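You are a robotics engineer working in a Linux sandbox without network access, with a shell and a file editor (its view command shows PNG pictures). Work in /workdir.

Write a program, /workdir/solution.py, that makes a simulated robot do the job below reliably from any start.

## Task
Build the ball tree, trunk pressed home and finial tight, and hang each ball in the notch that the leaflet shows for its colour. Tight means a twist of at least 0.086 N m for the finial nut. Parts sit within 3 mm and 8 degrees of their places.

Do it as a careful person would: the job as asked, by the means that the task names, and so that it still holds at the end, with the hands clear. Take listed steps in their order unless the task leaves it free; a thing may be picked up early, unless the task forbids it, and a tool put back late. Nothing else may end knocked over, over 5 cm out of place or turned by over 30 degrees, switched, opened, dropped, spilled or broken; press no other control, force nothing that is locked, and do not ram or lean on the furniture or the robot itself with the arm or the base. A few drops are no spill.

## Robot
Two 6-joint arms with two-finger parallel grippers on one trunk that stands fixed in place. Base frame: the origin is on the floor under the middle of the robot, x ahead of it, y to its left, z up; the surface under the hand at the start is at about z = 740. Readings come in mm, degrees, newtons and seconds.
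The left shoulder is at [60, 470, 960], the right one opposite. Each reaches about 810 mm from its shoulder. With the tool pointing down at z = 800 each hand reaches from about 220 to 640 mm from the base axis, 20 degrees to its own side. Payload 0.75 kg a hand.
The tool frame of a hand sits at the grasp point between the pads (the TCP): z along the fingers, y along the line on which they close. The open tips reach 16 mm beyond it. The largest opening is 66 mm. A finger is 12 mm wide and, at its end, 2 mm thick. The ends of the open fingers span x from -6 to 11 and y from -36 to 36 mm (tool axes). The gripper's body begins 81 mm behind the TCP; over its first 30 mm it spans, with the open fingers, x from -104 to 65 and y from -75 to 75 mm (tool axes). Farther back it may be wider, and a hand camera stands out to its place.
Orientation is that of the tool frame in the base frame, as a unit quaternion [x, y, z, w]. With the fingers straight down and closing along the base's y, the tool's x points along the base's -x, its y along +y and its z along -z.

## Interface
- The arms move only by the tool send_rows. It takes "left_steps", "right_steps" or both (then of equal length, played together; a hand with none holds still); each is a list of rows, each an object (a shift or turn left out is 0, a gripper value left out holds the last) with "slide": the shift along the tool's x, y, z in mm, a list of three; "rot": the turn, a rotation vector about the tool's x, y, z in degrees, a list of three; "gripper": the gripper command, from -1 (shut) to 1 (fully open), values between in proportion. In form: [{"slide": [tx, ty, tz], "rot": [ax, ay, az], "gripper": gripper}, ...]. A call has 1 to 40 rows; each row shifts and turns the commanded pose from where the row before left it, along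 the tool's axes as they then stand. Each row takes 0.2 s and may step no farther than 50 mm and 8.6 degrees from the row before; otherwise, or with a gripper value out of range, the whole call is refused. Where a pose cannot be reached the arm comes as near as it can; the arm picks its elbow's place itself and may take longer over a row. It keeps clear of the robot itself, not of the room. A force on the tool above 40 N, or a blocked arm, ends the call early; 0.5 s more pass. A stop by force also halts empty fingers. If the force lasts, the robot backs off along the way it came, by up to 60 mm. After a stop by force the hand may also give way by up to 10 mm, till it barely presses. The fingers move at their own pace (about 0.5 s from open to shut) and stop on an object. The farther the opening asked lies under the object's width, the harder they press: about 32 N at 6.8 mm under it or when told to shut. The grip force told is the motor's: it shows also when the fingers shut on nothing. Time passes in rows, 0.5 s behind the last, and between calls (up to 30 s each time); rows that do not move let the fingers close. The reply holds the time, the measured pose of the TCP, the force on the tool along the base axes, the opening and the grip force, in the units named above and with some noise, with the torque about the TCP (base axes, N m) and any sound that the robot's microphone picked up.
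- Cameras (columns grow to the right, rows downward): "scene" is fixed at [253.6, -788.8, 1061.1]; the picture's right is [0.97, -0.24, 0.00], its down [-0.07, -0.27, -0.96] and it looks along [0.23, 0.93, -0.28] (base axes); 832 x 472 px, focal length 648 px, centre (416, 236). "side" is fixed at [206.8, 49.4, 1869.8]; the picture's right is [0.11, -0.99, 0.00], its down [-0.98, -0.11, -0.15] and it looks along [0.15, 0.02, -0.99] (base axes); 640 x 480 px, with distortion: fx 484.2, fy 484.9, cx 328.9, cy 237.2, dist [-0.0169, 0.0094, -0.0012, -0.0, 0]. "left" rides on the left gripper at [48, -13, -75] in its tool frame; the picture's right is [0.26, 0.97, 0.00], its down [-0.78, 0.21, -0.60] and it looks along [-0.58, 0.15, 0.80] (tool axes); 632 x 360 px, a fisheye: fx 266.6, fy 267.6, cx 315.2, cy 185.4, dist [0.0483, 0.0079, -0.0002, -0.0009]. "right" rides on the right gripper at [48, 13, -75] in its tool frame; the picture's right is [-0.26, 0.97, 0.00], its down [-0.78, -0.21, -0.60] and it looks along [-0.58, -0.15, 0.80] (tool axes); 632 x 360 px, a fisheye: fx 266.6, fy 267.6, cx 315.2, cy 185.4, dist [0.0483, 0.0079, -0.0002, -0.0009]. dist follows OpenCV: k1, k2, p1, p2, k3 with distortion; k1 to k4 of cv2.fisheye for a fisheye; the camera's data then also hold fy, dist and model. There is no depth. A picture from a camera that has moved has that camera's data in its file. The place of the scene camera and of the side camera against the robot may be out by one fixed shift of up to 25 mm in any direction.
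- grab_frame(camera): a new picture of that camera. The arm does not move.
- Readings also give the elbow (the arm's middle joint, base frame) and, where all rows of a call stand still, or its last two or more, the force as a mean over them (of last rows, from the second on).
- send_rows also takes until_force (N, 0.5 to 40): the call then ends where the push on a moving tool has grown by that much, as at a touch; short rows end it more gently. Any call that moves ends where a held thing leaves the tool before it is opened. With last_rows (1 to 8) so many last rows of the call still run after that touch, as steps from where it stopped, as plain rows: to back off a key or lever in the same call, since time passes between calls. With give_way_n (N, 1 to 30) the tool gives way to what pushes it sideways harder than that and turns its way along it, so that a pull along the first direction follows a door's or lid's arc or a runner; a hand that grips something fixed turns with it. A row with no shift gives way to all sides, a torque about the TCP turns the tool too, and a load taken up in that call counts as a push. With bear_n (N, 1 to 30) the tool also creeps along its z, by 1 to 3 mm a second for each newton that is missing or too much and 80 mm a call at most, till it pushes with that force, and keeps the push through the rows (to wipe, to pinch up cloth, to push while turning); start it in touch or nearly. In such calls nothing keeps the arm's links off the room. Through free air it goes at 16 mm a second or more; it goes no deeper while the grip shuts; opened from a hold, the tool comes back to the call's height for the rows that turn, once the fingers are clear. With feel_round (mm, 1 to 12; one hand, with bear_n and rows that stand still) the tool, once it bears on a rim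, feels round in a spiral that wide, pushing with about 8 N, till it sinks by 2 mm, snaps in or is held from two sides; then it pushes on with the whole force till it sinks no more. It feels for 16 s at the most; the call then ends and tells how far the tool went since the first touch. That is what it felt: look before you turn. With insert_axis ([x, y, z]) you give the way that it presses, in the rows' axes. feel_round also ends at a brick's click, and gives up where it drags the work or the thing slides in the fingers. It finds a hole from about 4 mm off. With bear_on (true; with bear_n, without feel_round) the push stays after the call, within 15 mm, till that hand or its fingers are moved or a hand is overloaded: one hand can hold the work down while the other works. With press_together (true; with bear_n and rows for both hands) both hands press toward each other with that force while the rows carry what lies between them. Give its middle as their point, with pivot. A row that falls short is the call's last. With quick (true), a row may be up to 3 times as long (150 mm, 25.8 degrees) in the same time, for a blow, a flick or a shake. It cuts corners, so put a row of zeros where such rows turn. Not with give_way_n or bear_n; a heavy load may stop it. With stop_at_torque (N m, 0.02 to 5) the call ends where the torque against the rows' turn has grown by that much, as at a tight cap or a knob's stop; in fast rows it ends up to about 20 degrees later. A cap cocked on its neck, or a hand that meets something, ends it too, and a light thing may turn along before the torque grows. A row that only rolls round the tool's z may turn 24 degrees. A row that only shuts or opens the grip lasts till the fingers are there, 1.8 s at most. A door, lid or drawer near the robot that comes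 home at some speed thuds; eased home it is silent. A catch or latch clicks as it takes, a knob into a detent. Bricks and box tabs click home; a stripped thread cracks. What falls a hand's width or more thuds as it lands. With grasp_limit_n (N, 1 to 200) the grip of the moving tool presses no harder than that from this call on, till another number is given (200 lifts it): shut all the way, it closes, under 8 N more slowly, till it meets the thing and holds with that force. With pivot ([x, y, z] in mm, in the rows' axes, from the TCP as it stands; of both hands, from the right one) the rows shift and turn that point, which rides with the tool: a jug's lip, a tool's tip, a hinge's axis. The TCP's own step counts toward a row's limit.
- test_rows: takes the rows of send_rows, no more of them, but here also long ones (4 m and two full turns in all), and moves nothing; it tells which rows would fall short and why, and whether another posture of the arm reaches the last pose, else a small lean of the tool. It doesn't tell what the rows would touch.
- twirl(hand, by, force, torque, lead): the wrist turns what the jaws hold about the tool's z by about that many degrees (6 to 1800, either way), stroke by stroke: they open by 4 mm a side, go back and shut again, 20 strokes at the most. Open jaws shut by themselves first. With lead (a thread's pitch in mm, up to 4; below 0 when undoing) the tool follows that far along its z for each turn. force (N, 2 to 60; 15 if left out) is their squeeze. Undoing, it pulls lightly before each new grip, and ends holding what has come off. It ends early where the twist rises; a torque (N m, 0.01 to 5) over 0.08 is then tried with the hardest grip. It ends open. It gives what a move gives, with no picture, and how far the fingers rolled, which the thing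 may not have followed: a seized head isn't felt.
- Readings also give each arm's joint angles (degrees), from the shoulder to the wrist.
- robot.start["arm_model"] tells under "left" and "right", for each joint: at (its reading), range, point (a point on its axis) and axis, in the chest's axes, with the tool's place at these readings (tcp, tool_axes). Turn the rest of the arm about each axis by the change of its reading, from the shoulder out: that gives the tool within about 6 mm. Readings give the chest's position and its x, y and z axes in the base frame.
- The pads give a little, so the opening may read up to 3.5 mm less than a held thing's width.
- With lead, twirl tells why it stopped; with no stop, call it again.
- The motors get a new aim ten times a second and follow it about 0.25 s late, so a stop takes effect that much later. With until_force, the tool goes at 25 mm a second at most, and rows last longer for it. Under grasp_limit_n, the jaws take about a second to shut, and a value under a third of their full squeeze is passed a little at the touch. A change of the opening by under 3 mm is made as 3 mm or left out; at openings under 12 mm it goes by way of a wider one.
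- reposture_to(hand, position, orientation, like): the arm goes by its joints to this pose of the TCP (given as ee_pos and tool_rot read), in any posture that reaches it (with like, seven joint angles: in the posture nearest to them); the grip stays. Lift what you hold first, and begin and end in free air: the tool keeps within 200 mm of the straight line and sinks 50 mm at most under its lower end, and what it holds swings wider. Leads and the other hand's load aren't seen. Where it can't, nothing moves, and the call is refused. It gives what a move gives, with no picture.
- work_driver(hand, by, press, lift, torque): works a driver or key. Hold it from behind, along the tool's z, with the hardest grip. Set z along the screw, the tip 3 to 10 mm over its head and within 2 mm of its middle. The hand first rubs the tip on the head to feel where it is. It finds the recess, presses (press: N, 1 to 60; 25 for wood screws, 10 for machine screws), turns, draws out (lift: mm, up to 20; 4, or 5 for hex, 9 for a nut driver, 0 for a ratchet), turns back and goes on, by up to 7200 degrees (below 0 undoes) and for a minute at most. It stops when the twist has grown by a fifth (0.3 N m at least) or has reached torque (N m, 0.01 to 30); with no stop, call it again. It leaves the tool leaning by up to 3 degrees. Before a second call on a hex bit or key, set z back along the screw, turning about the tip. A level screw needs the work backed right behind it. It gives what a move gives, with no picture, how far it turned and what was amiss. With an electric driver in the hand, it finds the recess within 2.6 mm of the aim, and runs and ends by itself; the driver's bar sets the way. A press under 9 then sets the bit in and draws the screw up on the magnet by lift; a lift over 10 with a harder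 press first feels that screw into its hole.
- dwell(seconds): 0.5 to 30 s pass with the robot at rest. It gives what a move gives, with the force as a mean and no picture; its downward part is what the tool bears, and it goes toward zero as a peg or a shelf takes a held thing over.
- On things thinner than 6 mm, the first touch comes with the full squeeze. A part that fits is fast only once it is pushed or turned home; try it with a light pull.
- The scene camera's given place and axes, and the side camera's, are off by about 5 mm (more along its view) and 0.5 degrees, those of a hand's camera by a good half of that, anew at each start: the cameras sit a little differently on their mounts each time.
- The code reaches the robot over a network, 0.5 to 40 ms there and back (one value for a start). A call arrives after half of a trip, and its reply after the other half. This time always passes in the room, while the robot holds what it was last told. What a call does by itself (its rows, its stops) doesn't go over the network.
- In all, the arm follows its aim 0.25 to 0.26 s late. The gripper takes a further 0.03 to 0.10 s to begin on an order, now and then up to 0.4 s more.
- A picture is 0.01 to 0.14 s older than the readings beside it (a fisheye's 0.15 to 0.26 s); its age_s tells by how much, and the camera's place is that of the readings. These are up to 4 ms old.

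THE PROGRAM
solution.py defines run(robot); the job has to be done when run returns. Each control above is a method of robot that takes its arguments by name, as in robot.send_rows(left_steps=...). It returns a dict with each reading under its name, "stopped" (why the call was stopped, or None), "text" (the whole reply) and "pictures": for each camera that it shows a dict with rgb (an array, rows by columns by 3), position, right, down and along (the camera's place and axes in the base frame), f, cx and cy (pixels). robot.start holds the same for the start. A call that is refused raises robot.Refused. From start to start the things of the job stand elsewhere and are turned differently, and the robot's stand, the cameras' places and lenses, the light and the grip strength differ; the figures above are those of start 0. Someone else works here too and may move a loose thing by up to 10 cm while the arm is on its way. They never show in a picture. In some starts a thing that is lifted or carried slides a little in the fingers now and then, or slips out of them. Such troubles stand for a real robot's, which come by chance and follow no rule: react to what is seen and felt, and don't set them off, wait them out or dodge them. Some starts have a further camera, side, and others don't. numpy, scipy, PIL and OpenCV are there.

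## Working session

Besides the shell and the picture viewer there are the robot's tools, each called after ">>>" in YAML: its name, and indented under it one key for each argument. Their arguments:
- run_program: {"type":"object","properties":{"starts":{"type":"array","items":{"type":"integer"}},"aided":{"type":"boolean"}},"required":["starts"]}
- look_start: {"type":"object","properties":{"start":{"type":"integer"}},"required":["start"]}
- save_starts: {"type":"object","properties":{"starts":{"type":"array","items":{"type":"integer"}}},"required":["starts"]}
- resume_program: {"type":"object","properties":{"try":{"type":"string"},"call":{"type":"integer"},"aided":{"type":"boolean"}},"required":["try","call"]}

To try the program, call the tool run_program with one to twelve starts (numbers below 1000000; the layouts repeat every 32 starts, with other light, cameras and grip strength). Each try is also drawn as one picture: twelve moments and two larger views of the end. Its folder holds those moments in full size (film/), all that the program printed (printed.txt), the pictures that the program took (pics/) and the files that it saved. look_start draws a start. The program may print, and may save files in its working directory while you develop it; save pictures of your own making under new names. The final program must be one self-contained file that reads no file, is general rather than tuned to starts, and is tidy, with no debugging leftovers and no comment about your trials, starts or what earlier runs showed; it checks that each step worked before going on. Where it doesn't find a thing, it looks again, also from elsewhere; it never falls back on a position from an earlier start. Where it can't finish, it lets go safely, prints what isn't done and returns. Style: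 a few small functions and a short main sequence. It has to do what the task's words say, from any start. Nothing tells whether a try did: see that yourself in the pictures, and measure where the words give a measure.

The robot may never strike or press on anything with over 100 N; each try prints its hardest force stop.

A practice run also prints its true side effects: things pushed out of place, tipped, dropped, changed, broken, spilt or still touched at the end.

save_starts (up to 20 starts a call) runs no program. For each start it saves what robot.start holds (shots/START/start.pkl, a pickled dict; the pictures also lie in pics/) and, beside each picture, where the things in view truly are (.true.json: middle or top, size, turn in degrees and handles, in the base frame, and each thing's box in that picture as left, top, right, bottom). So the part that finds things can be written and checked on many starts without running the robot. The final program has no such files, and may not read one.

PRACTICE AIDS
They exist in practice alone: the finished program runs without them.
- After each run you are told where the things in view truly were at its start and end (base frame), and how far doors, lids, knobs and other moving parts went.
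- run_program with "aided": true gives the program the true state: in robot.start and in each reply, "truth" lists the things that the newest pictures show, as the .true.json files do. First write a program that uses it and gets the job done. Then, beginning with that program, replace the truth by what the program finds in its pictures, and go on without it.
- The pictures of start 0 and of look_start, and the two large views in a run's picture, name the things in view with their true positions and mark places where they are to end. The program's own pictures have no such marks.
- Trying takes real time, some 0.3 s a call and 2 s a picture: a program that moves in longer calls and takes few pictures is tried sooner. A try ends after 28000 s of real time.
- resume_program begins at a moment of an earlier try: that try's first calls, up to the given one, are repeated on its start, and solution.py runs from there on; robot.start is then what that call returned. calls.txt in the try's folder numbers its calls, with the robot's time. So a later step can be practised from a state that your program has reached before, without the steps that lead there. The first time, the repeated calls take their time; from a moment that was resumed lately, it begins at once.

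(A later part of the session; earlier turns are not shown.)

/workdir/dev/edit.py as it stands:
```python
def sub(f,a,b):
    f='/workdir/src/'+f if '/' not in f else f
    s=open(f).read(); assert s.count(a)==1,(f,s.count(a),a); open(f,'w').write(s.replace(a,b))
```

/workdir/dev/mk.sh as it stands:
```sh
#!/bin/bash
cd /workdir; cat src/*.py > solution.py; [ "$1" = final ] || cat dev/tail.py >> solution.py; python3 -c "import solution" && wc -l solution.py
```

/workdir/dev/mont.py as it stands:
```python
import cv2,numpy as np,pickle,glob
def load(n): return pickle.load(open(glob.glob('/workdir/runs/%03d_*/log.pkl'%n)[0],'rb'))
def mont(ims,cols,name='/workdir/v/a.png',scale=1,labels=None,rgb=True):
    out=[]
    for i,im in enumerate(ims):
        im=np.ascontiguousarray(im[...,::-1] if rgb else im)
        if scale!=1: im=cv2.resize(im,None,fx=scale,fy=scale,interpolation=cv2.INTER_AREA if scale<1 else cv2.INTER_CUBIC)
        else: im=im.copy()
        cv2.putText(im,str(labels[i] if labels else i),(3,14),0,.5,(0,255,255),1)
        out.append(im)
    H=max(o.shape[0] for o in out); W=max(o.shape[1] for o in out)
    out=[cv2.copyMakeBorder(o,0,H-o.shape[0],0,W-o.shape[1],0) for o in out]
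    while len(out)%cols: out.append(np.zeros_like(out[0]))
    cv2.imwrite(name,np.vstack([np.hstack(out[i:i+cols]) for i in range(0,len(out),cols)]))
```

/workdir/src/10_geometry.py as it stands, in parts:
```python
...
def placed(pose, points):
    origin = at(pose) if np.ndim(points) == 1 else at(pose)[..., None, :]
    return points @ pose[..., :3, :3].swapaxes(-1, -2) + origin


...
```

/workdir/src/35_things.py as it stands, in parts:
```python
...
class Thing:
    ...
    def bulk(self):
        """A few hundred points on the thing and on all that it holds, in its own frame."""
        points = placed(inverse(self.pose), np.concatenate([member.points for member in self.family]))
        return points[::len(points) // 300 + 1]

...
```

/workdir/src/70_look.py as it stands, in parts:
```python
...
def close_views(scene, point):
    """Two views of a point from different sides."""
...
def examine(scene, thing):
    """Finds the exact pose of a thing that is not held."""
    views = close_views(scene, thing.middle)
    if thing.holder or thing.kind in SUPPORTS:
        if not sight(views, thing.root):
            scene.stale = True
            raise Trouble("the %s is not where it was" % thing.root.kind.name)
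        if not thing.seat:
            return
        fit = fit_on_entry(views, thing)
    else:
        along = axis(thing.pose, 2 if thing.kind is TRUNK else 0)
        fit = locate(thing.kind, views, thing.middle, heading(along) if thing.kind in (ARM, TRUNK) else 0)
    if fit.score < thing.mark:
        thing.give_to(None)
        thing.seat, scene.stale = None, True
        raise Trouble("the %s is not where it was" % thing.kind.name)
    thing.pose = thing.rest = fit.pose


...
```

```bash
cd /workdir && cat dev/edit.py && python3 - <<'E'
import sys; sys.path.insert(0,'dev')
from edit import sub
sub('70_look.py','''    views = close_views(scene, thing.middle)
''','''    views = close_views(scene, placed(thing.pose, (thing.bulk.min(0) + thing.bulk.max(0)) / 2))
''')
E
dev/mk.sh; cat dev/lib.py | head -150
```

```text
def sub(f,a,b):
    f='/workdir/src/'+f if '/' not in f else f
    s=open(f).read(); assert s.count(a)==1,(f,s.count(a),a); open(f,'w').write(s.replace(a,b))
1837 solution.py
import glob,pickle,time,sys,os,json
for _f in sorted(glob.glob('/workdir/src/*.py')): exec(compile(open(_f).read(),_f,'exec'))
from mont import mont
np.set_printoptions(suppress=True,precision=1,linewidth=200)
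class Logged:
    def __init__(s,robot):
        s._r=robot; s.start=robot.start; s.Refused=robot.Refused; s._f=open('log.pk','wb'); s.n=0; s._w('start',{},robot.start); s.truth=robot.start.get('truth'); s.out=open('out.txt','w'); s.t=0
    def _w(s,name,k,r):
        r=dict(r); r['pictures']={c:dict(p,rgb=cv2.imencode('.png',p['rgb'])[1]) for c,p in r['pictures'].items()}
        pickle.dump((name,k,r),s._f); s._f.flush()
    def note(s,**k): pickle.dump(('note',k,{}),s._f)
    def say(s,*a): print('[%d]'%s.n,*a,file=s.out,flush=True)
    def __getattr__(s,name):
        def call(**k):
            r=getattr(s._r,name)(**k); s.n+=1; s._w(name,k,r); s.truth=r.get('truth') or s.truth; s.t=r.get('time',s.t)
            if r.get('stopped'): s.say('STOP',r['stopped'])
            return r
        return call
def rundir(n): return glob.glob('/workdir/runs/%03d_*'%n)[0] if isinstance(n,int) else '/workdir/runs/%03d_start%d'%n
def loadlog(n):
    out=[]
    with open(rundir(n)+'/log.pk','rb') as f:
        while True:
            try: n,k,r=pickle.load(f)
            except EOFError: return out
            for p in r.get('pictures',{}).values(): p['rgb']=cv2.imdecode(p['rgb'],1)
            out.append((n,k,r))
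class Stub: pass
def views(n,cal=True):
    L=loadlog(n); rb=Stub(); rb.start=L[0][2]; H={h:Hand(rb,h) for h in SHOULDER}; out=[]; tag=''; last=L[0][2]; i=0
    for name,k,r in L[1:]:
        if name=='note':
            if 'cal' in k and cal: H[k['h']].errors=k['cal']
            tag=k.get('tag',tag); continue
        i+=1
        if name=='grab_frame':
            c=k['camera']; pic=r['pictures'][c]; v=View(pic,H[c])
            v.pic=pic; v.tag=tag; v.truth=r.get('truth'); v.last=last; v.n=i; v.cam=c; out.append(v)
        elif 'time' in r: last=r
    for v in out: v.place()
    return out
def overlay(v,items,scale=2,crop=None):
    im=cv2.resize(v.rgb.clip(0,255).astype(np.uint8),None,fx=scale,fy=scale,interpolation=cv2.INTER_CUBIC); U=[]
    for shape,pose in items:
        uv=v.project(placed(pose,shape(placed(inverse(pose),v.eye))[:,:3])); U.append(uv)
        for u in uv: cv2.circle(im,tuple(np.round(((u+.5)*scale-.5)*8).astype(int).clip(-99999,99999).tolist()),5,(255,0,255),-1,cv2.LINE_AA,3)
    if crop:
        U=np.concatenate(U); lo=np.clip(U.min(0)-crop,0,[600,330]); hi=np.maximum(U.max(0)+crop,lo+20); a=(lo*scale).astype(int); b=(hi*scale).astype(int); im=im[a[1]:b[1],a[0]:b[0]]
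    return im
def rect(v,o,a,b,ra,rb,s=8,grid=5):
    A=np.arange(ra[0]*s,ra[1]*s)/s; B=np.arange(rb[1]*s,rb[0]*s,-1)/s
    P=np.array(o,float)+A[None,:,None]*np.array(a)+B[:,None,None]*np.array(b)
    im=cv2.remap(v.pic['rgb'],v.project(P).astype(np.float32),None,cv2.INTER_CUBIC)
    for x in range(int(np.ceil(ra[0]/grid))*grid,ra[1],grid):
        for y in range(int(np.ceil(rb[0]/grid))*grid,rb[1],grid): cv2.circle(im,(int((x-ra[0])*s),int((rb[1]-y)*s)),2 if x%(4*grid)==0 and y%(4*grid)==0 else 1,(255,0,255) if x and y else (0,255,0),-1)
    return im
def brief(T,*names):
    return '; '.join('%s %s y%d t%d'%(t['name'],np.int_(t['centre']),t['yaw'],t['tilt']) for t in T or [] if any(n in t['name'] for n in names))
def show(p): return '%s x%.1f z(%.0f>%.1f)'%(at(p),heading(axis(p,0)),heading(axis(p,2)),angle(axis(p,2),Z))
TRUTH0=json.load(open('/workdir/truth0.json'))
def true_things(T):
    """things at their true poses (lying balls: the sphere only roughly)"""
    out=[]
    for t in T:
        n=t['name']; c=np.array(t['centre']); R=about(Z,t['yaw'])
        if n=='tree base': out.append(Thing(BASE,shift(c+Z*14)@R))
        if n=='ball board': out.append(Thing(BOARD,shift(c+Z*10)@R@about(Z,90)))
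        if n=='tree trunk':
            out.append(Thing(TRUNK,shift(c-Z*90)@R))
            if c[2]<857: out.append(Thing(BLOCK,shift(c-Z*90)@R))
        if n=='notched arm': out.append(Thing(ARM,shift(c)@R))
        if n=='green bead': out.append(Thing(BEAD,shift(c)@R))
        if n=='finial nut': out.append(Thing(NUT,shift(c)@R@about(Y,t['tilt'])@shift(-Z*3.5)))
        if n.endswith(' ball'):
            R=R@(about(X,t['tilt']) if 80<t['tilt']<104 else about(Y,t['tilt'])); out.append(Thing(BALLS[n.split()[0]],shift(c)@R@shift(Z*27)))
    return out
class Replay:
    """answers the first n calls from a log, then hands over to the robot"""
    def __init__(s,log,n,robot=None):
        s.L=[l for l in loadlog(log) if l[0]!='note']; s.start=s.L[0][2]; s.n=n; s.i=0; s.robot=robot; s.Refused=robot.Refused if robot else KeyError; s.warned=False
    def __getattr__(s,name):
        def call(**k):
            if s.i>=s.n:
                if s.robot is None: raise SystemExit('log ends')
                return getattr(s.robot,name)(**k)
            s.i+=1; n,k0,r=s.L[s.i]
            if n!=name: raise SystemExit('call %d differs: %s, was %s'%(s.i,name,n))
            if repr(k)!=repr(k0) and not s.warned: s.warned=True; print('call %d has other arguments'%s.i)
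            return r
        return call
LOGS=[(23,0),(23,13)]+[(24,s) for s in (1,2,5,9,14,15,17,23,25,28)]
def calviews(n):
    V=views(n); C=pickle.load(open('/workdir/dev/cal.pk','rb'))
    for v in V: v.hand.errors=C[n[1],v.cam].copy(); v.place()
    return V,true_things(TRUTH0[str(n[1])])
def logged_survey(n):
    V,T=calviews(n); S=[v for v in V if v.tag in('survey','cal')]
    for h in SHOULDER:
        vs=[v for v in S if v.cam==h]; learn_table_tones(vs[0].hand,vs)
    return V,S,T
KINDS={k.name:k for k in [BASE,BOARD,BLOCK,TRUNK,ARM,BEAD,NUT]+BALL_KINDS}
_LOGS={}
def rawlog(n):
    if n not in _LOGS:
        out=[]
        with open(rundir(n)+'/log.pk','rb') as f:
            while True:
                try: out.append(pickle.load(f))
                except (EOFError,pickle.UnpicklingError): break
        _LOGS[n]=out
    return _LOGS[n]
def frame_at(n,call):
    """the scene as the program knew it just before the picture of this call (or the next one)"""
    L=rawlog(n); rb=Stub(); rb.start=L[0][2]; sc=Scene.__new__(Scene); sc.hands=[Hand(rb,h) for h in SHOULDER]; sc.stale=False; i=0; last=L[0][2]
    for name,k,r in L[1:]:
        if name=='note':
            if 'top' in k: sc.top,sc.walls=k['top'],k['walls']
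            if 'state' in k: st=k['state']
            continue
        i+=1
        if name!='grab_frame': last=r if 'left_ee_pos' in r else last; continue
        if i>=call: break
    H={h.side:h for h in sc.hands}
    for h,d in zip(sc.hands,st['hands']): h.errors=d['errors']; h.table_tones=d['tones']; h.grips=globals().get(d['grips'][0]) if d['grips'] else None; h.read(last)
    sc.things=T=[Thing(KINDS[k_],loc) for k_,_,loc,_ in st['things']]
    for t,(_,ho,_,rest) in zip(T,st['things']):
        t.rest=rest
        if ho is not None: t.holder=H[ho] if isinstance(ho,str) else T[ho]; t.holder.parts.append(t)
    sc.base,sc.board,sc.block,sc.trunk=[[t for t in T if t.kind is k_][0] for k_ in (BASE,BOARD,BLOCK,TRUNK)]
    c=k['camera']; pic=dict(r['pictures'][c]); pic['rgb']=cv2.imdecode(pic['rgb'],1); v=View(pic,H[c]); v.pic=pic; v.truth=r.get('truth'); v.n=i
    return sc,v
def shots(n,calls,scale=1,cols=2,marks=True):
    ims=[];lab=[]
    for c in calls:
        sc,v=frame_at(n if not isinstance(c,tuple) else (n,c[0]),c if not isinstance(c,tuple) else c[1]); lab.append(str(c))
        im=cv2.resize(v.pic['rgb'],None,fx=scale,fy=scale,interpolation=cv2.INTER_CUBIC)
        for t in sc.things if marks else []:
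            for u in v.project(placed(t.pose,t.kind.shape(placed(inverse(t.pose),v.eye))[:,:3])): cv2.circle(im,tuple(np.round((u+.5)*scale-.5).astype(int).clip(-9999,9999).tolist()),0,(255,0,255),-1)
        ims.append(im)
    mont(ims,cols,labels=lab)
```

>>> run_program:
  starts: [4,9,18,0,21,27]
  aided: true

```text
start 4: the program ran to its end; ended at 547 s after 441 calls; force stops 0; side effects: bt trunk is still touched; picture: runs/027_start4/film.png
truly, at the start (base frame, mm): tree base middle [509.0, 309.0, 754.0], turned -49.0 degrees; notched arm middle [487.0, 457.0, 747.0], turned -2.0 degrees; green bead middle [293.0, 377.0, 756.0], turned 79.0 degrees; red ball middle [405.0, 101.0, 782.0], turned -171.0 degrees; red ball middle [481.0, 123.0, 782.0], turned -135.0 degrees; cream ball middle [625.0, -36.0, 759.0], turned 89.0 degrees; cream ball middle [360.0, -141.0, 782.0], turned -32.0 degrees; notched arm middle [516.0, 507.0, 747.0], turned 2.0 degrees; green bead middle [374.0, 739.0, 756.0], turned -16.0 degrees; blue ball middle [538.0, -118.0, 782.0], turned -157.0 degrees; blue ball middle [564.0, 158.0, 782.0], turned 103.0 degrees; yellow ball middle [464.0, -114.0, 782.0], turned -57.0 degrees; yellow ball middle [386.0, -46.0, 791.0], turned 0.0 degrees; tree trunk middle [453.0, 606.0, 856.0], turned -116.0 degrees; finial nut middle [319.0, 586.0, 753.0], turned 2.0 degrees; ball board middle [420.0, -10.0, 750.0], turned -90.0 degrees
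truly, at the end (base frame, mm): tree base middle [509.0, 309.0, 754.0], turned -50.0 degrees; notched arm middle [487.0, 457.0, 747.0], turned -2.0 degrees; green bead middle [293.0, 377.0, 756.0], turned 79.0 degrees; red ball middle [405.0, 101.0, 782.0], turned -171.0 degrees; red ball middle [481.0, 123.0, 782.0], turned -135.0 degrees; cream ball middle [625.0, -36.0, 759.0], turned 89.0 degrees; cream ball middle [360.0, -141.0, 782.0], turned -32.0 degrees; notched arm middle [516.0, 507.0, 747.0], turned 2.0 degrees; green bead middle [374.0, 739.0, 756.0], turned -16.0 degrees; blue ball middle [538.0, -118.0, 782.0], turned -157.0 degrees; blue ball middle [564.0, 158.0, 782.0], turned 103.0 degrees; yellow ball middle [464.0, -114.0, 782.0], turned -57.0 degrees; yellow ball middle [386.0, -46.0, 791.0], turned 0.0 degrees; tree trunk middle [508.0, 309.0, 911.0], turned -145.0 degrees; finial nut middle [319.0, 586.0, 753.0], turned 2.0 degrees; trunk block middle [453.0, 606.0, 753.0], turned -116.0 degrees
Trouble: the trunk does not go in.
Trouble: the trunk does not go in.
Trouble: the trunk does not go in.

start 9: the program ran to its end; ended at 819 s after 601 calls; force stops 0; side effects: bt trunk is still touched; picture: runs/027_start9/film.png
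truly, at the start (base frame, mm): tree base middle [488.0, 136.0, 754.0], turned 25.0 degrees; notched arm middle [291.0, 173.0, 747.0], turned -97.0 degrees; green bead middle [351.0, 449.0, 756.0], turned -167.0 degrees; red ball middle [358.0, -244.0, 761.0], turned -113.0 degrees; red ball middle [567.0, -77.0, 782.0], turned 77.0 degrees; cream ball middle [403.0, -48.0, 782.0], turned -128.0 degrees; cream ball middle [332.0, -265.0, 782.0], turned -175.0 degrees; notched arm middle [417.0, 362.0, 747.0], turned 4.0 degrees; green bead middle [255.0, 476.0, 756.0], turned -101.0 degrees; blue ball middle [248.0, -299.0, 782.0], turned -104.0 degrees; blue ball middle [475.0, -8.0, 782.0], turned -14.0 degrees; yellow ball middle [318.0, -42.0, 782.0], turned 68.0 degrees; yellow ball middle [557.0, -263.0, 782.0], turned -168.0 degrees; tree trunk middle [462.0, 467.0, 856.0], turned -119.0 degrees; finial nut middle [337.0, 548.0, 753.0], turned -29.0 degrees; ball board middle [370.0, -160.0, 750.0], turned -90.0 degrees
truly, at the end (base frame, mm): tree base middle [454.0, 192.0, 808.0], turned -166.0 degrees; notched arm middle [451.0, 187.0, 925.0], turned -172.0 degrees; green bead middle [844.0, 327.0, 760.0], turned 179.0 degrees; red ball middle [358.0, -244.0, 761.0], turned -113.0 degrees; red ball middle [567.0, -77.0, 782.0], turned 77.0 degrees; cream ball middle [403.0, -48.0, 782.0], turned -128.0 degrees; cream ball middle [332.0, -265.0, 782.0], turned -175.0 degrees; notched arm middle [417.0, 362.0, 747.0], turned 4.0 degrees; green bead middle [255.0, 476.0, 756.0], turned -101.0 degrees; blue ball middle [248.0, -299.0, 782.0], turned -104.0 degrees; blue ball middle [475.0, -8.0, 782.0], turned -14.0 degrees; yellow ball middle [318.0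, -42.0, 782.0], turned 68.0 degrees; yellow ball middle [557.0, -263.0, 782.0], turned -168.0 degrees; tree trunk middle [451.0, 187.0, 912.0], turned 12.0 degrees; finial nut middle [337.0, 548.0, 753.0], turned -29.0 degrees; trunk block middle [460.0, 468.0, 753.0], turned -119.0 degrees
Trouble: the arm does not go in.
Trouble: the bead does not go in.
Trouble: the left hand stopped: stopped in row 3 (left hand): the held thing left the tool; the commanded pose is now the measured one.

start 18: the program ran to its end; ended at 789 s after 516 calls; force stops 0; side effects: bt finial is still touched; picture: runs/027_start18/film.png
truly, at the start (base frame, mm): tree base middle [537.0, 295.0, 754.0], turned 140.0 degrees; notched arm middle [405.0, 450.0, 747.0], turned -5.0 degrees; green bead middle [315.0, 764.0, 756.0], turned 73.0 degrees; red ball middle [441.0, -116.0, 782.0], turned 179.0 degrees; red ball middle [633.0, -135.0, 782.0], turned 36.0 degrees; cream ball middle [457.0, -50.0, 790.0], turned -72.0 degrees; cream ball middle [303.0, -144.0, 782.0], turned 135.0 degrees; notched arm middle [482.0, 508.0, 747.0], turned 0.0 degrees; green bead middle [311.0, 338.0, 756.0], turned 140.0 degrees; blue ball middle [298.0, 189.0, 782.0], turned -108.0 degrees; blue ball middle [464.0, 132.0, 782.0], turned -22.0 degrees; yellow ball middle [650.0, 125.0, 782.0], turned -109.0 degrees; yellow ball middle [385.0, 259.0, 782.0], turned -43.0 degrees; tree trunk middle [463.0, 637.0, 856.0], turned -92.0 degrees; finial nut middle [310.0, 577.0, 753.0], turned -18.0 degrees; ball board middle [420.0, -10.0, 750.0], turned -90.0 degrees
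truly, at the end (base frame, mm): tree base middle [527.0, 459.0, 754.0], turned -123.0 degrees; notched arm middle [527.0, 459.0, 871.0], turned 55.0 degrees; green bead middle [527.0, 459.0, 940.0], turned 55.0 degrees; red ball middle [441.0, -116.0, 782.0], turned 179.0 degrees; red ball middle [633.0, -135.0, 782.0], turned 36.0 degrees; cream ball middle [457.0, -50.0, 790.0], turned -72.0 degrees; cream ball middle [303.0, -144.0, 782.0], turned 135.0 degrees; notched arm middle [527.0, 459.0, 917.0], turned -35.0 degrees; green bead middle [527.0, 459.0, 894.0], turned -124.0 degrees; blue ball middle [298.0, 189.0, 782.0], turned -108.0 degrees; blue ball middle [464.0, 132.0, 782.0], turned -22.0 degrees; yellow ball middle [650.0, 125.0, 782.0], turned -109.0 degrees; yellow ball middle [385.0, 259.0, 782.0], turned -43.0 degrees; tree trunk middle [527.0, 459.0, 858.0], turned -34.0 degrees; finial nut middle [312.0, 580.0, 788.0], turned -68.0 degrees; trunk block middle [462.0, 637.0, 753.0], turned -92.0 degrees
Trouble: the left hand finds no free way.
Trouble: the left hand finds no free way.
Trouble: the left hand finds no free way.

start 0: the program ran to its end; ended at 847 s after 592 calls; force stops 0; side effects: bt bead1 is still touched; picture: runs/027_start0/film.png
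truly, at the start (base frame, mm): tree base middle [445.0, 133.0, 754.0], turned 52.0 degrees; notched arm middle [550.0, 317.0, 747.0], turned -4.0 degrees; green bead middle [358.0, 599.0, 756.0], turned 0.0 degrees; red ball middle [347.0, -317.0, 759.0], turned -9.0 degrees; red ball middle [592.0, -234.0, 782.0], turned 126.0 degrees; cream ball middle [530.0, 30.0, 758.0], turned 6.0 degrees; cream ball middle [318.0, -234.0, 757.0], turned -145.0 degrees; notched arm middle [493.0, 376.0, 747.0], turned 0.0 degrees; green bead middle [443.0, 467.0, 756.0], turned 140.0 degrees; blue ball middle [443.0, -19.0, 782.0], turned -77.0 degrees; blue ball middle [606.0, 5.0, 782.0], turned 157.0 degrees; yellow ball middle [722.0, 119.0, 782.0], turned -9.0 degrees; yellow ball middle [643.0, -120.0, 782.0], turned -139.0 degrees; tree trunk middle [582.0, 536.0, 856.0], turned -104.0 degrees; finial nut middle [337.0, 286.0, 753.0], turned -167.0 degrees; ball board middle [463.0, -112.0, 750.0], turned -92.0 degrees
truly, at the end (base frame, mm): tree base middle [437.0, 136.0, 754.0], turned 88.0 degrees; notched arm middle [437.0, 135.0, 871.0], turned -2.0 degrees; green bead middle [358.0, 599.0, 756.0], turned 0.0 degrees; red ball middle [347.0, -317.0, 759.0], turned -9.0 degrees; red ball middle [592.0, -234.0, 782.0], turned 126.0 degrees; cream ball middle [530.0, 30.0, 758.0], turned 6.0 degrees; cream ball middle [318.0, -234.0, 757.0], turned -145.0 degrees; notched arm middle [493.0, 376.0, 747.0], turned 0.0 degrees; green bead middle [438.0, 136.0, 1008.0], turned 169.0 degrees; blue ball middle [443.0, -19.0, 782.0], turned -77.0 degrees; blue ball middle [606.0, 5.0, 782.0], turned 157.0 degrees; yellow ball middle [722.0, 119.0, 782.0], turned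 -9.0 degrees; yellow ball middle [643.0, -120.0, 782.0], turned -139.0 degrees; tree trunk middle [437.0, 136.0, 858.0], turned -92.0 degrees; finial nut middle [337.0, 286.0, 753.0], turned -167.0 degrees; ball board middle [463.0, -112.0, 750.0], turned -92.0 degrees
Trouble: the bead does not go in.
Trouble: the base is not where it was.
Trouble: the bead does not go in.

start 21: the program ran to its end; ended at 865 s after 667 calls; force stops 0; side effects: bt bead0 is still touched; picture: runs/027_start21/film.png
truly, at the start (base frame, mm): tree base middle [494.0, 63.0, 754.0], turned 160.0 degrees; notched arm middle [362.0, 202.0, 747.0], turned 2.0 degrees; green bead middle [261.0, 129.0, 756.0], turned -118.0 degrees; red ball middle [260.0, -389.0, 782.0], turned -43.0 degrees; red ball middle [240.0, 10.0, 782.0], turned -62.0 degrees; cream ball middle [413.0, -120.0, 782.0], turned -89.0 degrees; cream ball middle [358.0, 12.0, 782.0], turned -57.0 degrees; notched arm middle [379.0, 252.0, 747.0], turned 0.0 degrees; green bead middle [324.0, 329.0, 756.0], turned -131.0 degrees; blue ball middle [340.0, -113.0, 782.0], turned -7.0 degrees; blue ball middle [569.0, -245.0, 782.0], turned -2.0 degrees; yellow ball middle [462.0, -399.0, 782.0], turned 15.0 degrees; yellow ball middle [550.0, -147.0, 782.0], turned 65.0 degrees; tree trunk middle [487.0, 408.0, 856.0], turned -73.0 degrees; finial nut middle [268.0, 417.0, 753.0], turned 121.0 degrees; ball board middle [370.0, -260.0, 750.0], turned -90.0 degrees
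truly, at the end (base frame, mm): tree base middle [491.0, 86.0, 754.0], turned 98.0 degrees; notched arm middle [491.0, 86.0, 871.0], turned -172.0 degrees; green bead middle [491.0, 88.0, 1005.0], turned 102.0 degrees; red ball middle [260.0, -389.0, 782.0], turned -43.0 degrees; red ball middle [240.0, 10.0, 782.0], turned -62.0 degrees; cream ball middle [413.0, -120.0, 782.0], turned -89.0 degrees; cream ball middle [358.0, 12.0, 782.0], turned -57.0 degrees; notched arm middle [379.0, 252.0, 747.0], turned 0.0 degrees; green bead middle [324.0, 329.0, 756.0], turned -131.0 degrees; blue ball middle [340.0, -113.0, 782.0], turned -7.0 degrees; blue ball middle [569.0, -245.0, 782.0], turned -2.0 degrees; yellow ball middle [462.0, -399.0, 782.0], turned 15.0 degrees; yellow ball middle [550.0, -147.0, 782.0], turned 65.0 degrees; tree trunk middle [491.0, 86.0, 858.0], turned -172.0 degrees; finial nut middle [268.0, 417.0, 753.0], turned 121.0 degrees; trunk block middle [487.0, 408.0, 753.0], turned -73.0 degrees
Trouble: the bead does not go in.
Trouble: the bead does not go in.
Trouble: the bead does not go in.

start 27: the program ran to its end; ended at 783 s after 564 calls; force stops 0; side effects: bt bead1 is still touched; picture: runs/027_start27/film.png
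truly, at the start (base frame, mm): tree base middle [532.0, 188.0, 754.0], turned 11.0 degrees; notched arm middle [359.0, 349.0, 747.0], turned 172.0 degrees; green bead middle [329.0, 553.0, 756.0], turned 158.0 degrees; red ball middle [343.0, 220.0, 782.0], turned 70.0 degrees; red ball middle [285.0, -169.0, 782.0], turned 18.0 degrees; cream ball middle [266.0, 46.0, 782.0], turned 121.0 degrees; cream ball middle [541.0, 17.0, 782.0], turned 2.0 degrees; notched arm middle [431.0, 435.0, 747.0], turned 5.0 degrees; green bead middle [253.0, 516.0, 756.0], turned 82.0 degrees; blue ball middle [480.0, -208.0, 782.0], turned 157.0 degrees; blue ball middle [391.0, -145.0, 782.0], turned -99.0 degrees; yellow ball middle [587.0, -106.0, 757.0], turned 168.0 degrees; yellow ball middle [295.0, 133.0, 782.0], turned 7.0 degrees; tree trunk middle [494.0, 541.0, 856.0], turned -71.0 degrees; finial nut middle [304.0, 620.0, 753.0], turned 135.0 degrees; ball board middle [370.0, -60.0, 750.0], turned -90.0 degrees
truly, at the end (base frame, mm): tree base middle [460.0, 178.0, 754.0], turned -1.0 degrees; notched arm middle [460.0, 178.0, 871.0], turned 178.0 degrees; green bead middle [329.0, 553.0, 756.0], turned 158.0 degrees; red ball middle [343.0, 220.0, 782.0], turned 70.0 degrees; red ball middle [285.0, -169.0, 782.0], turned 18.0 degrees; cream ball middle [266.0, 46.0, 782.0], turned 121.0 degrees; cream ball middle [541.0, 17.0, 782.0], turned 2.0 degrees; notched arm middle [431.0, 435.0, 747.0], turned 5.0 degrees; green bead middle [451.0, 182.0, 1013.0], turned 2.0 degrees; blue ball middle [480.0, -208.0, 782.0], turned 157.0 degrees; blue ball middle [391.0, -145.0, 782.0], turned -99.0 degrees; yellow ball middle [587.0, -106.0, 757.0], turned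 168.0 degrees; yellow ball middle [295.0, 133.0, 782.0], turned 7.0 degrees; tree trunk middle [460.0, 178.0, 858.0], turned -92.0 degrees; finial nut middle [304.0, 620.0, 753.0], turned 135.0 degrees; ball board middle [370.0, -60.0, 750.0], turned -90.0 degrees
Trouble: the trunk is still loose.
Trouble: the bead does not go in.
Trouble: the bead does not go in.
```

```bash
cd /workdir; head -60 runs/027_start4/out.txt | cut -c1-170; echo; sed -n '1,200p' runs/027_start21/out.txt | cut -c1-150 | head -90
```

```text
[78 155s] SCENE miss 0.38 [-1.3  0.4 -0.   4.3 -1.8 -0.6 -1.6  0.9  3.1 -1.2  0.6 -0.1 -0.2  0.  -0.2] [-1.3  0.1  0.3  4.5 -2.2  0.7  0.8 -0.8  7.1  4.4  3.1 -4.1  0.1 -
[84 195s]    sight base 0.98/0.9 0.98/0.9 [-0.3 -0.2  0. ] 7.2deg 
[84 195s]   examined base true-4-5+0 y-49 t0
[84 195s] BRING trunk cpu34
[90 207s]    sight block 0.70/1.0 0.80/0.9 [ 0.8  0.3 -0.7] 0.6deg 
[90 207s]   examined trunk true-4-6+1 y-116 t0
[90 207s]  PICK trunk left SHANK_GRIPS cost10 lean0>0 to base [513.4 314.  767.9] x-53 z(-2>0)
[93 212s]    sight trunk 0.67/1.0 0.93/1.0 [-0.2 -0.1  0. ] 0.4deg 
[104 224s]    load 0.60 max0.60/16 [-0.4  0.5 -0.8] 0.6deg w8.9 true-4-6-0 y-116 t0
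[104 224s]   picked true-4-6-0 y-116 t0
[104 224s]  PUT trunk left SHANK_GRIPS cost4 lean1>1 to base [513.4 314.  767.9] x37 z(-2>0)
[110 233s]    carry [ 0.  0. 55.] [-0.4  0.1 -1. ] [ 7.4 -2.  -0.8]
[112 234s]    load 0.55 max0.56/16 [0.6 0.4 0. ] 0.2deg w8.9 true-5-5-1 y-144 t1
[112 234s]    sight base 1.00/0.5 1.00/0.5 [-0.5 -0.1 -0.5] 0.4deg 
[119 242s]    carry [ 0.  0. 24.] [-1.5 -0.6 -1.3] [ 6.3 -2.  -0.7]
[121 243s]    load 0.52 max0.53/16 [-0.7  0.1 -0. ] 0.1deg w8.9 true-5-5-1 y-144 t1
[121 243s]    sight base 1.00/0.4 1.00/0.4 [-0.1  0.1 -0.2] 0.3deg 
[124 247s]    carry [ 0.  0. 12.] [ 2.5 -0.4  6.8] [1.7 0.2 9.7]
[126 248s]    load 0.51 max0.51/16 [ 1.1  1.2 -0.1] 0.7deg w8.9 true-5-5-1 y-144 t0
[127 249s]    carry [ 0.  0. 24.] [-1.7  0.3 -0.7] [ 4.3 -2.  -2. ]
[127 249s]    CAUGHT [0. 0. 0.]
[132 254s]    carry [ 2.7  0.  24. ] [1.1 0.2 0.7] [-6.6  2.  -2.4]
[133 255s]    carry [ 2.7  0.  12. ] [ 6.1 -2.1  9. ] [ 2.5 -1.4 12.4]
[135 256s]    load 0.57 max0.57/16 [1.3 2.3 0. ] 1.3deg w8.9 true-5-5-1 y-144 t0
[136 258s]    carry [ 2.7  0.  24. ] [-0.4 -0.2 -0.1] [ 7.8 -2.4 -0.1]
[136 258s]    CAUGHT [2.7 0.  0. ]
[138 260s]    carry [ 1.4  2.3 12. ] [ 4.7 -0.7  8.9] [ 2.4  0.2 12.4]
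[140 261s]    load 0.56 max0.56/16 [ 1.   0.5 -0.2] 0.5deg w8.9 true-5-6-0 y-144 t1
[141 262s]    carry [ 1.4  2.3 24. ] [-1.   2.2 -1.9] [-3.3  1.  -2.1]
[141 262s]    CAUGHT [1.4 2.3 0. ]
[146 267s]    carry [-1.3  2.3 12. ] [1.6 0.1 6.8] [0.6 0.6 8.4]
[148 268s]    load 0.54 max0.54/16 [-0.3 -2.3 -0.1] 0.8deg w8.9 true-5-5-1 y-144 t1
[149 270s]    carry [-1.3  2.3 24. ] [-0.9  0.4  0.4] [-7.2  1.9 -1.5]
[149 270s]    CAUGHT [-1.3  2.3  0. ]
[152 273s]    carry [-2.7  0.  12. ] [ 3.6 -0.4  6.5] [ 3.1 -0.7 12.5]
[154 274s]    load 0.54 max0.55/16 [-0.6  2.  -0.4] 0.9deg w8.9 true-5-5-1 y-144 t1
[155 275s]    carry [-2.7  0.  24. ] [-0.7  0.6 -1.8] [-4.1  0.4 -3. ]
[155 275s]    CAUGHT [-2.7  0.   0. ]
[157 277s]    carry [-1.4 -2.3 12. ] [ 6.1 -1.8  9. ] [ 0.8 -0.8 12.4]
[159 278s]    load 0.55 max0.55/16 [ 0.8  0.8 -0.1] 0.8deg w8.9 true-5-5-1 y-144 t1
[160 279s]    carry [-1.4 -2.3 24. ] [-0.4  1.6 -1.5] [ 6.3 -1.  -1.4]
[160 279s]    CAUGHT [-1.4 -2.3  0. ]
[165 284s]    carry [ 1.4 -2.3 12. ] [ 3.7 -0.2  8.7] [ 2.   0.  13.7]
[167 285s]    load 0.56 max0.56/16 [ 1.9 -0.7 -0.5] 0.8deg w8.9 true-5-5-1 y-144 t1
[168 287s]    carry [ 1.4 -2.3 24. ] [-2.2 -0.5 -1.8] [ 0.4  1.5 -4.5]
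[168 287s]    CAUGHT [ 1.4 -2.3  0. ]
[171 290s]    carry [ 4.3  2.5 12. ] [ 5.1 -1.8  9.5] [ 3.  -1.2 12.9]
[173 291s]    load 0.54 max0.54/16 [ 2.2  0.1 -0.1] 0.8deg w8.9 true-4-5-1 y-144 t1
[174 292s]    carry [ 4.3  2.5 24. ] [-1.2 -0.2 -0.7] [ 0.   0.2 -3.9]
[174 292s]    CAUGHT [4.3 2.5 0. ]
[180 299s]    carry [ 0.  5. 12.] [ 2.1 -0.9  6.9] [-1.1  0.3  9.2]
[182 300s]    load 0.55 max0.55/16 [-0.1 -2.7  0.3] 1.2deg w8.9 true-5-5-1 y-144 t2
[183 301s]    carry [ 0.  5. 24.] [-1.6  0.  -0.4] [-6.   2.9 -1.5]
[183 301s]    CAUGHT [0. 5. 0.]
[188 306s]    carry [-4.3  2.5 12. ] [ 5.  -2.4  9. ] [-1.8 -0.3  9. ]
[190 308s]    load 0.55 max0.55/16 [ 1.6  0.7 -0.4] 0.8deg w8.9 true-5-5-0 y-144 t1
[191 309s]    carry [-4.3  2.5 24. ] [-1.6 -0.4 -1.4] [ 2.6 -0.6 -3.2]
[191 309s]    CAUGHT [-4.3  2.5  0. ]
[196 314s]    carry [-4.3 -2.5 12. ] [ 6.1 -2.   9. ] [ 3.8 -0.4 13.4]
[198 315s]    load 0.52 max0.53/16 [ 2.   1.5 -0.5] 1.3deg w8.9 true-5-5-1 y-144 t1

[78 154s] SCENE miss 0.34 [ 0.2  0.1 -0.  -1.2 -1.4  0.6 -0.4  2.2  1.7  1.9 -1.1 -0.8 -0.  -0.1 -0.1] [-0.6  0.   0.   1.2 -0.2  4.2  0.1 -1.8  2.3  
[84 196s]    sight base 0.99/0.9 0.99/0.9 [-0.4  0.8  0.9] 1.5deg 
[84 196s]   examined base true-3+0-1 y160 t0
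[84 196s] BRING trunk cpu33
[90 207s]    sight block 0.82/1.0 0.92/1.0 [-0.6 -0.1  0.9] 1.1deg 
[90 207s]   examined trunk true-4+0-1 y-73 t0
[90 207s]  PICK trunk left SHANK_GRIPS cost25 lean15>15 to base [497.   62.7 768.8] x-19 z(-27>0)
[93 217s]    sight trunk 0.69/1.0 0.89/0.9 [0.3 0.1 0.1] 0.2deg 
[107 231s]    load 0.80 max0.80/16 [ 0.4  0.7 -1.4] 0.5deg w8.9 true-4-0-2 y-73 t0
[107 231s]   picked true-4-0-2 y-73 t0
[107 231s]  PUT trunk left SHANK_GRIPS cost16 lean14>14 to base [497.   62.7 768.8] x-19 z(-27>0)
[114 241s]    load 0.77 max0.77/16 [0.2 0.4 0.2] 0.1deg w8.9 true-3+1-3 y-109 t0
[114 241s]    sight base 1.00/0.5 1.00/0.5 [ 0.2 -0.  -0.1] 0.1deg 
[124 251s]    load 0.70 max0.71/16 [-0.5  0.4 -0.1] 0.2deg w8.9 true-3+1-2 y-109 t0
[124 251s]    sight base 1.00/0.5 1.00/0.5 [-0.3 -0.   0. ] 0.0deg 
[129 257s]    carry [ 0.  0. 24.] [-1.4  1.7 -2.9] [ 4.1 -4.6  0.4]
[134 262s]    carry [ 0.  0. 12.] [-0.3  0.4  0.3] [ 0.1 -0.5  1.7]
[136 263s]    load 0.70 max0.71/16 [ 0.2 -0.3  0. ] 0.3deg w8.9 true-3+1-3 y-110 t0
[137 264s]    carry [0. 0. 3.] [0.  0.4 0.5] [ 0.1 -0.8  2.2]
[139 265s]    load 0.68 max0.69/16 [-0.  -0.3  0. ] 0.0deg w8.9 true-3+1-2 y-110 t0
[147 281s]    sight base 0.79/0.9 0.92/0.8 [-0.   0.3  1.2] 0.7deg 
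[147 281s]    entry 0.75 [0.1 0.2 0.4]
[147 281s]   examined trunk true-3+1-1 y-110 t0
[147 281s] PRESS_HOME  cpu36
[150 284s]    sight base 0.73/0.8 0.90/0.5 [-0.4 -0.2 -0.8] 1.0deg 
[162 305s] SOUND snap
[165 307s] MOVE_TREE  cpu36
[165 307s]  PUT base left PRESS_GRIPS cost180 lean17>18 to table [495.  85. 768.] x5 z(0>0)
[171 317s]    carry [ 0.  0. 20.] [ 0.4 -0.6  1.4] [ 7.2 -6.8 -2.2]
[173 318s]    load 0.73 max0.74/16 [-3.1 -0.7  4.8] 2.8deg w8.9 true-3+0-1 y99 t2
[178 323s]    carry [ 0.  0. 20.] [ 0.7 -0.8  1.2] [ 3.  -3.2 -9.2]
[185 329s]    load 0.77 max0.77/16 [-1.7 -0.2  0.9] 1.2deg w8.9 true-2+0-1 y96 t1
[190 335s]    carry [0. 0. 6.] [-2.4 -0.2 -4.4] [10.4 -9.  -6.6]
[191 336s]    carry [0. 0. 0.] [-1.8 -2.1  1.2] [ 4.3 -3.9 -3.3]
[193 339s] BRING arm cpu38
[199 353s]    locate arm 0.87 [365.  201.8 747.6] x2 z(-30>0)
[199 353s]   examined arm true-3+0-1 y2 t0
[199 353s]  PICK arm left HUB_GRIPS cost26 lean23>22 to base [495.  85. 871.] x-175 z(0>0)
[203 363s]    sight arm 0.96/0.9 0.96/0.9 [-0.  -0.1 -0.3] 1.6deg 
[212 373s]    load 0.80 max0.85/16 [-0.8 -0.5  0.5] 1.1deg w25.3 true-3+0+1 y2 t1
[212 373s]   picked true-3+0+1 y2 t1
[212 373s]  PUT arm left HUB_GRIPS cost18 lean24>24 to base [495.  85. 871.] x-175 z(0>0)
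[220 388s]    load 0.61 max0.64/16 [-0.7  0.5 -1.4] 0.5deg w25.3 true-2+1+0 y-175 t1
[220 388s]    sight base 0.59/0.4 1.00/0.3 [-2.1 -0.8 -0.3] 3.0deg 
[226 394s]    load 0.62 max0.62/16 [-0.1  0.2  0.8] 0.3deg w25.3 true-3+2+0 y-172 t2
[226 394s]    sight base 0.58/0.4 1.00/0.3 [-0.3 -0.8  0.7] 2.0deg 
[231 400s]    carry [  0.   0. 106.] [0.5 0.1 1.3] [-5.2  6.2 -1.6]
[237 406s]    carry [ 0.  0. 82.] [1.9 0.4 0.7] [ 0.6 -0.3  2. ]
[239 407s]    load 0.63 max0.63/16 [-0.1  0.1 -0.5] 0.2deg w25.3 true-2+1-0 y-173 t1
[240 410s]    carry [ 0.  0. 21.] [ 1.7 -0.3  1.7] [-0.4  0.8  5.3]
[242 411s]    load 0.38 max0.42/71 [ 1.  -0.1  0.1] 0.3deg w25.3 true-3+1-0 y-173 t1
[250 430s]    sight base 0.63/0.9 0.89/0.8 [ 0.4 -0.2  0. ] 1.6deg 
[250 430s]    entry 0.59 [-0.3 -0.2 -0.2]
[250 430s]   examined arm true-3+1-0 y-172 t0
[250 430s] BRING bead cpu43
[256 448s]    locate bead 0.97 [263.3 129.4 756.9] x-28 z(-113>1)
[256 448s]   examined bead true-2-0-1 y-118 t0
[256 448s]  PICK bead left BEAD_GRIPS cost24 lean22>22 to base [493.4  83.1 894.4] x8 z(-23>0)
[259 452s]    sight bead 0.95/1.0 0.95/1.0 [0.  0.4 0.2] 0.9deg 
[271 465s]    load 0.84 max0.90/16 [-0.6 -0.1  0. ] 1.2deg w39.3 true-3-0-1 y-118 t1
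[271 465s]   picked true-3-0-1 y-118 t1
[271 465s]  PUT bead left BEAD_GRIPS cost15 lean22>22 to base [493.4  83.1 894.4] x8 z(-23>0)
[276 474s]    load 0.86 max0.90/16 [ 0.2  0.  -0.3] 0.1deg w39.3 true-3+0-1 y-82 t1
[276 474s]    sight base 0.52/0.6 0.69/0.3 [-0.1 -0.1  0.1] 0.5deg 
[288 486s]    load 0.90 max0.90/16 [ 0.  -0.2  0.1] 0.1deg w39.3 true-3+1-1 y-81 t1
[288 486s]    sight base 0.53/0.7 0.53/0.3 [-0.4  0.6  1.1] 0.1deg 
[296 494s]    carry [ 0.  0. 68.] [-0.4 -0.8  4. ] [ 1.6 -2.4  0.7]
[298 495s]    load 0.87 max0.89/16 [ 0.5  0.  -0.1] 1.2deg w39.3 true-3+1-1 y-82 t1
[299 498s]    carry [0. 0. 7.] [ 0.3 -0.4  6.1] [-1.7  1.9  5. ]
[301 499s]    load 0.71 max0.71/16 [-0.5 -0.2 -0.8] 0.4deg w39.1 true-2+1-1 y-82 t0
[302 502s]    carry [ 0.  0. 92.] [ 0.9  3.  -0.3] [ 0.8 -0.6 -2.9]
[302 502s]    CAUGHT [0. 0. 0.]
[306 507s]    carry [ 2.7  0.  68. ] [ 0.2 -2.8  7.1] [ 0.  -0.7  9.3]
[308 508s]    load 0.31 max0.95/71 [-0.   0.1 -1. ] 24.0deg w38.8 true-3+0-1 y-82 t23
[309 510s]    carry [ 2.7  0.  92. ] [-0.5  0.3 -8.5] [ 6.8 -2.7 -1.6]
[309 510s]    CAUGHT [2.7 0.  0. ]
[314 516s]    carry [ 1.4  2.3 68. ] [ 0.4 -1.   5.8] [1.  1.4 7.9]
[316 517s]    load 0.78 max0.90/16 [-0.1  0.5 -0. ] 4.0deg w38.6 true-3+0-1 y-82 t0
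[317 518s]    carry [ 1.4  2.3 92. ] [ 1.4  0.8 -1.1] [ 1.1 -0.4 -3.8]
[317 518s]    CAUGHT [1.4 2.3 0. ]
[322 523s]    carry [-1.3  2.3 92. ] [-0.7 -0.7  0.4] [-3.1  1.2 -2.2]
[323 525s]    carry [-1.3  2.3 68. ] [ 0.4 -1.3  5.9] [-2.  -0.1  2.9]
[325 526s]    load 0.95 max0.95/16 [-0.1 -0.2 -0.1] 0.0deg w38.6 true-3+0-2 y-82 t5
[326 528s]    carry [-1.3  2.3 92. ] [-1.  -0.3  2. ] [ 1.  -1.1 -4.3]
[326 528s]    CAUGHT [-1.3  2.3  0. ]
[331 534s]    carry [-2.7  0.  68. ] [ 1.5 -0.3  6.4] [0.4 0.6 4.8]
[333 535s]    load 0.86 max0.89/16 [-0.1 -0.  -0.3] 0.0deg w38.6 true-3-0-1 y-82 t11
[334 536s]    carry [-2.7  0.  92. ] [ 0.1  1.9 -2.4] [ 0.8  0.4 -4. ]
[334 536s]    CAUGHT [-2.7  0.   0. ]
[337 540s]    carry [-1.4 -2.3 68. ] [ 2.7 -1.3  8.2] [0.1 1.7 6.8]
```

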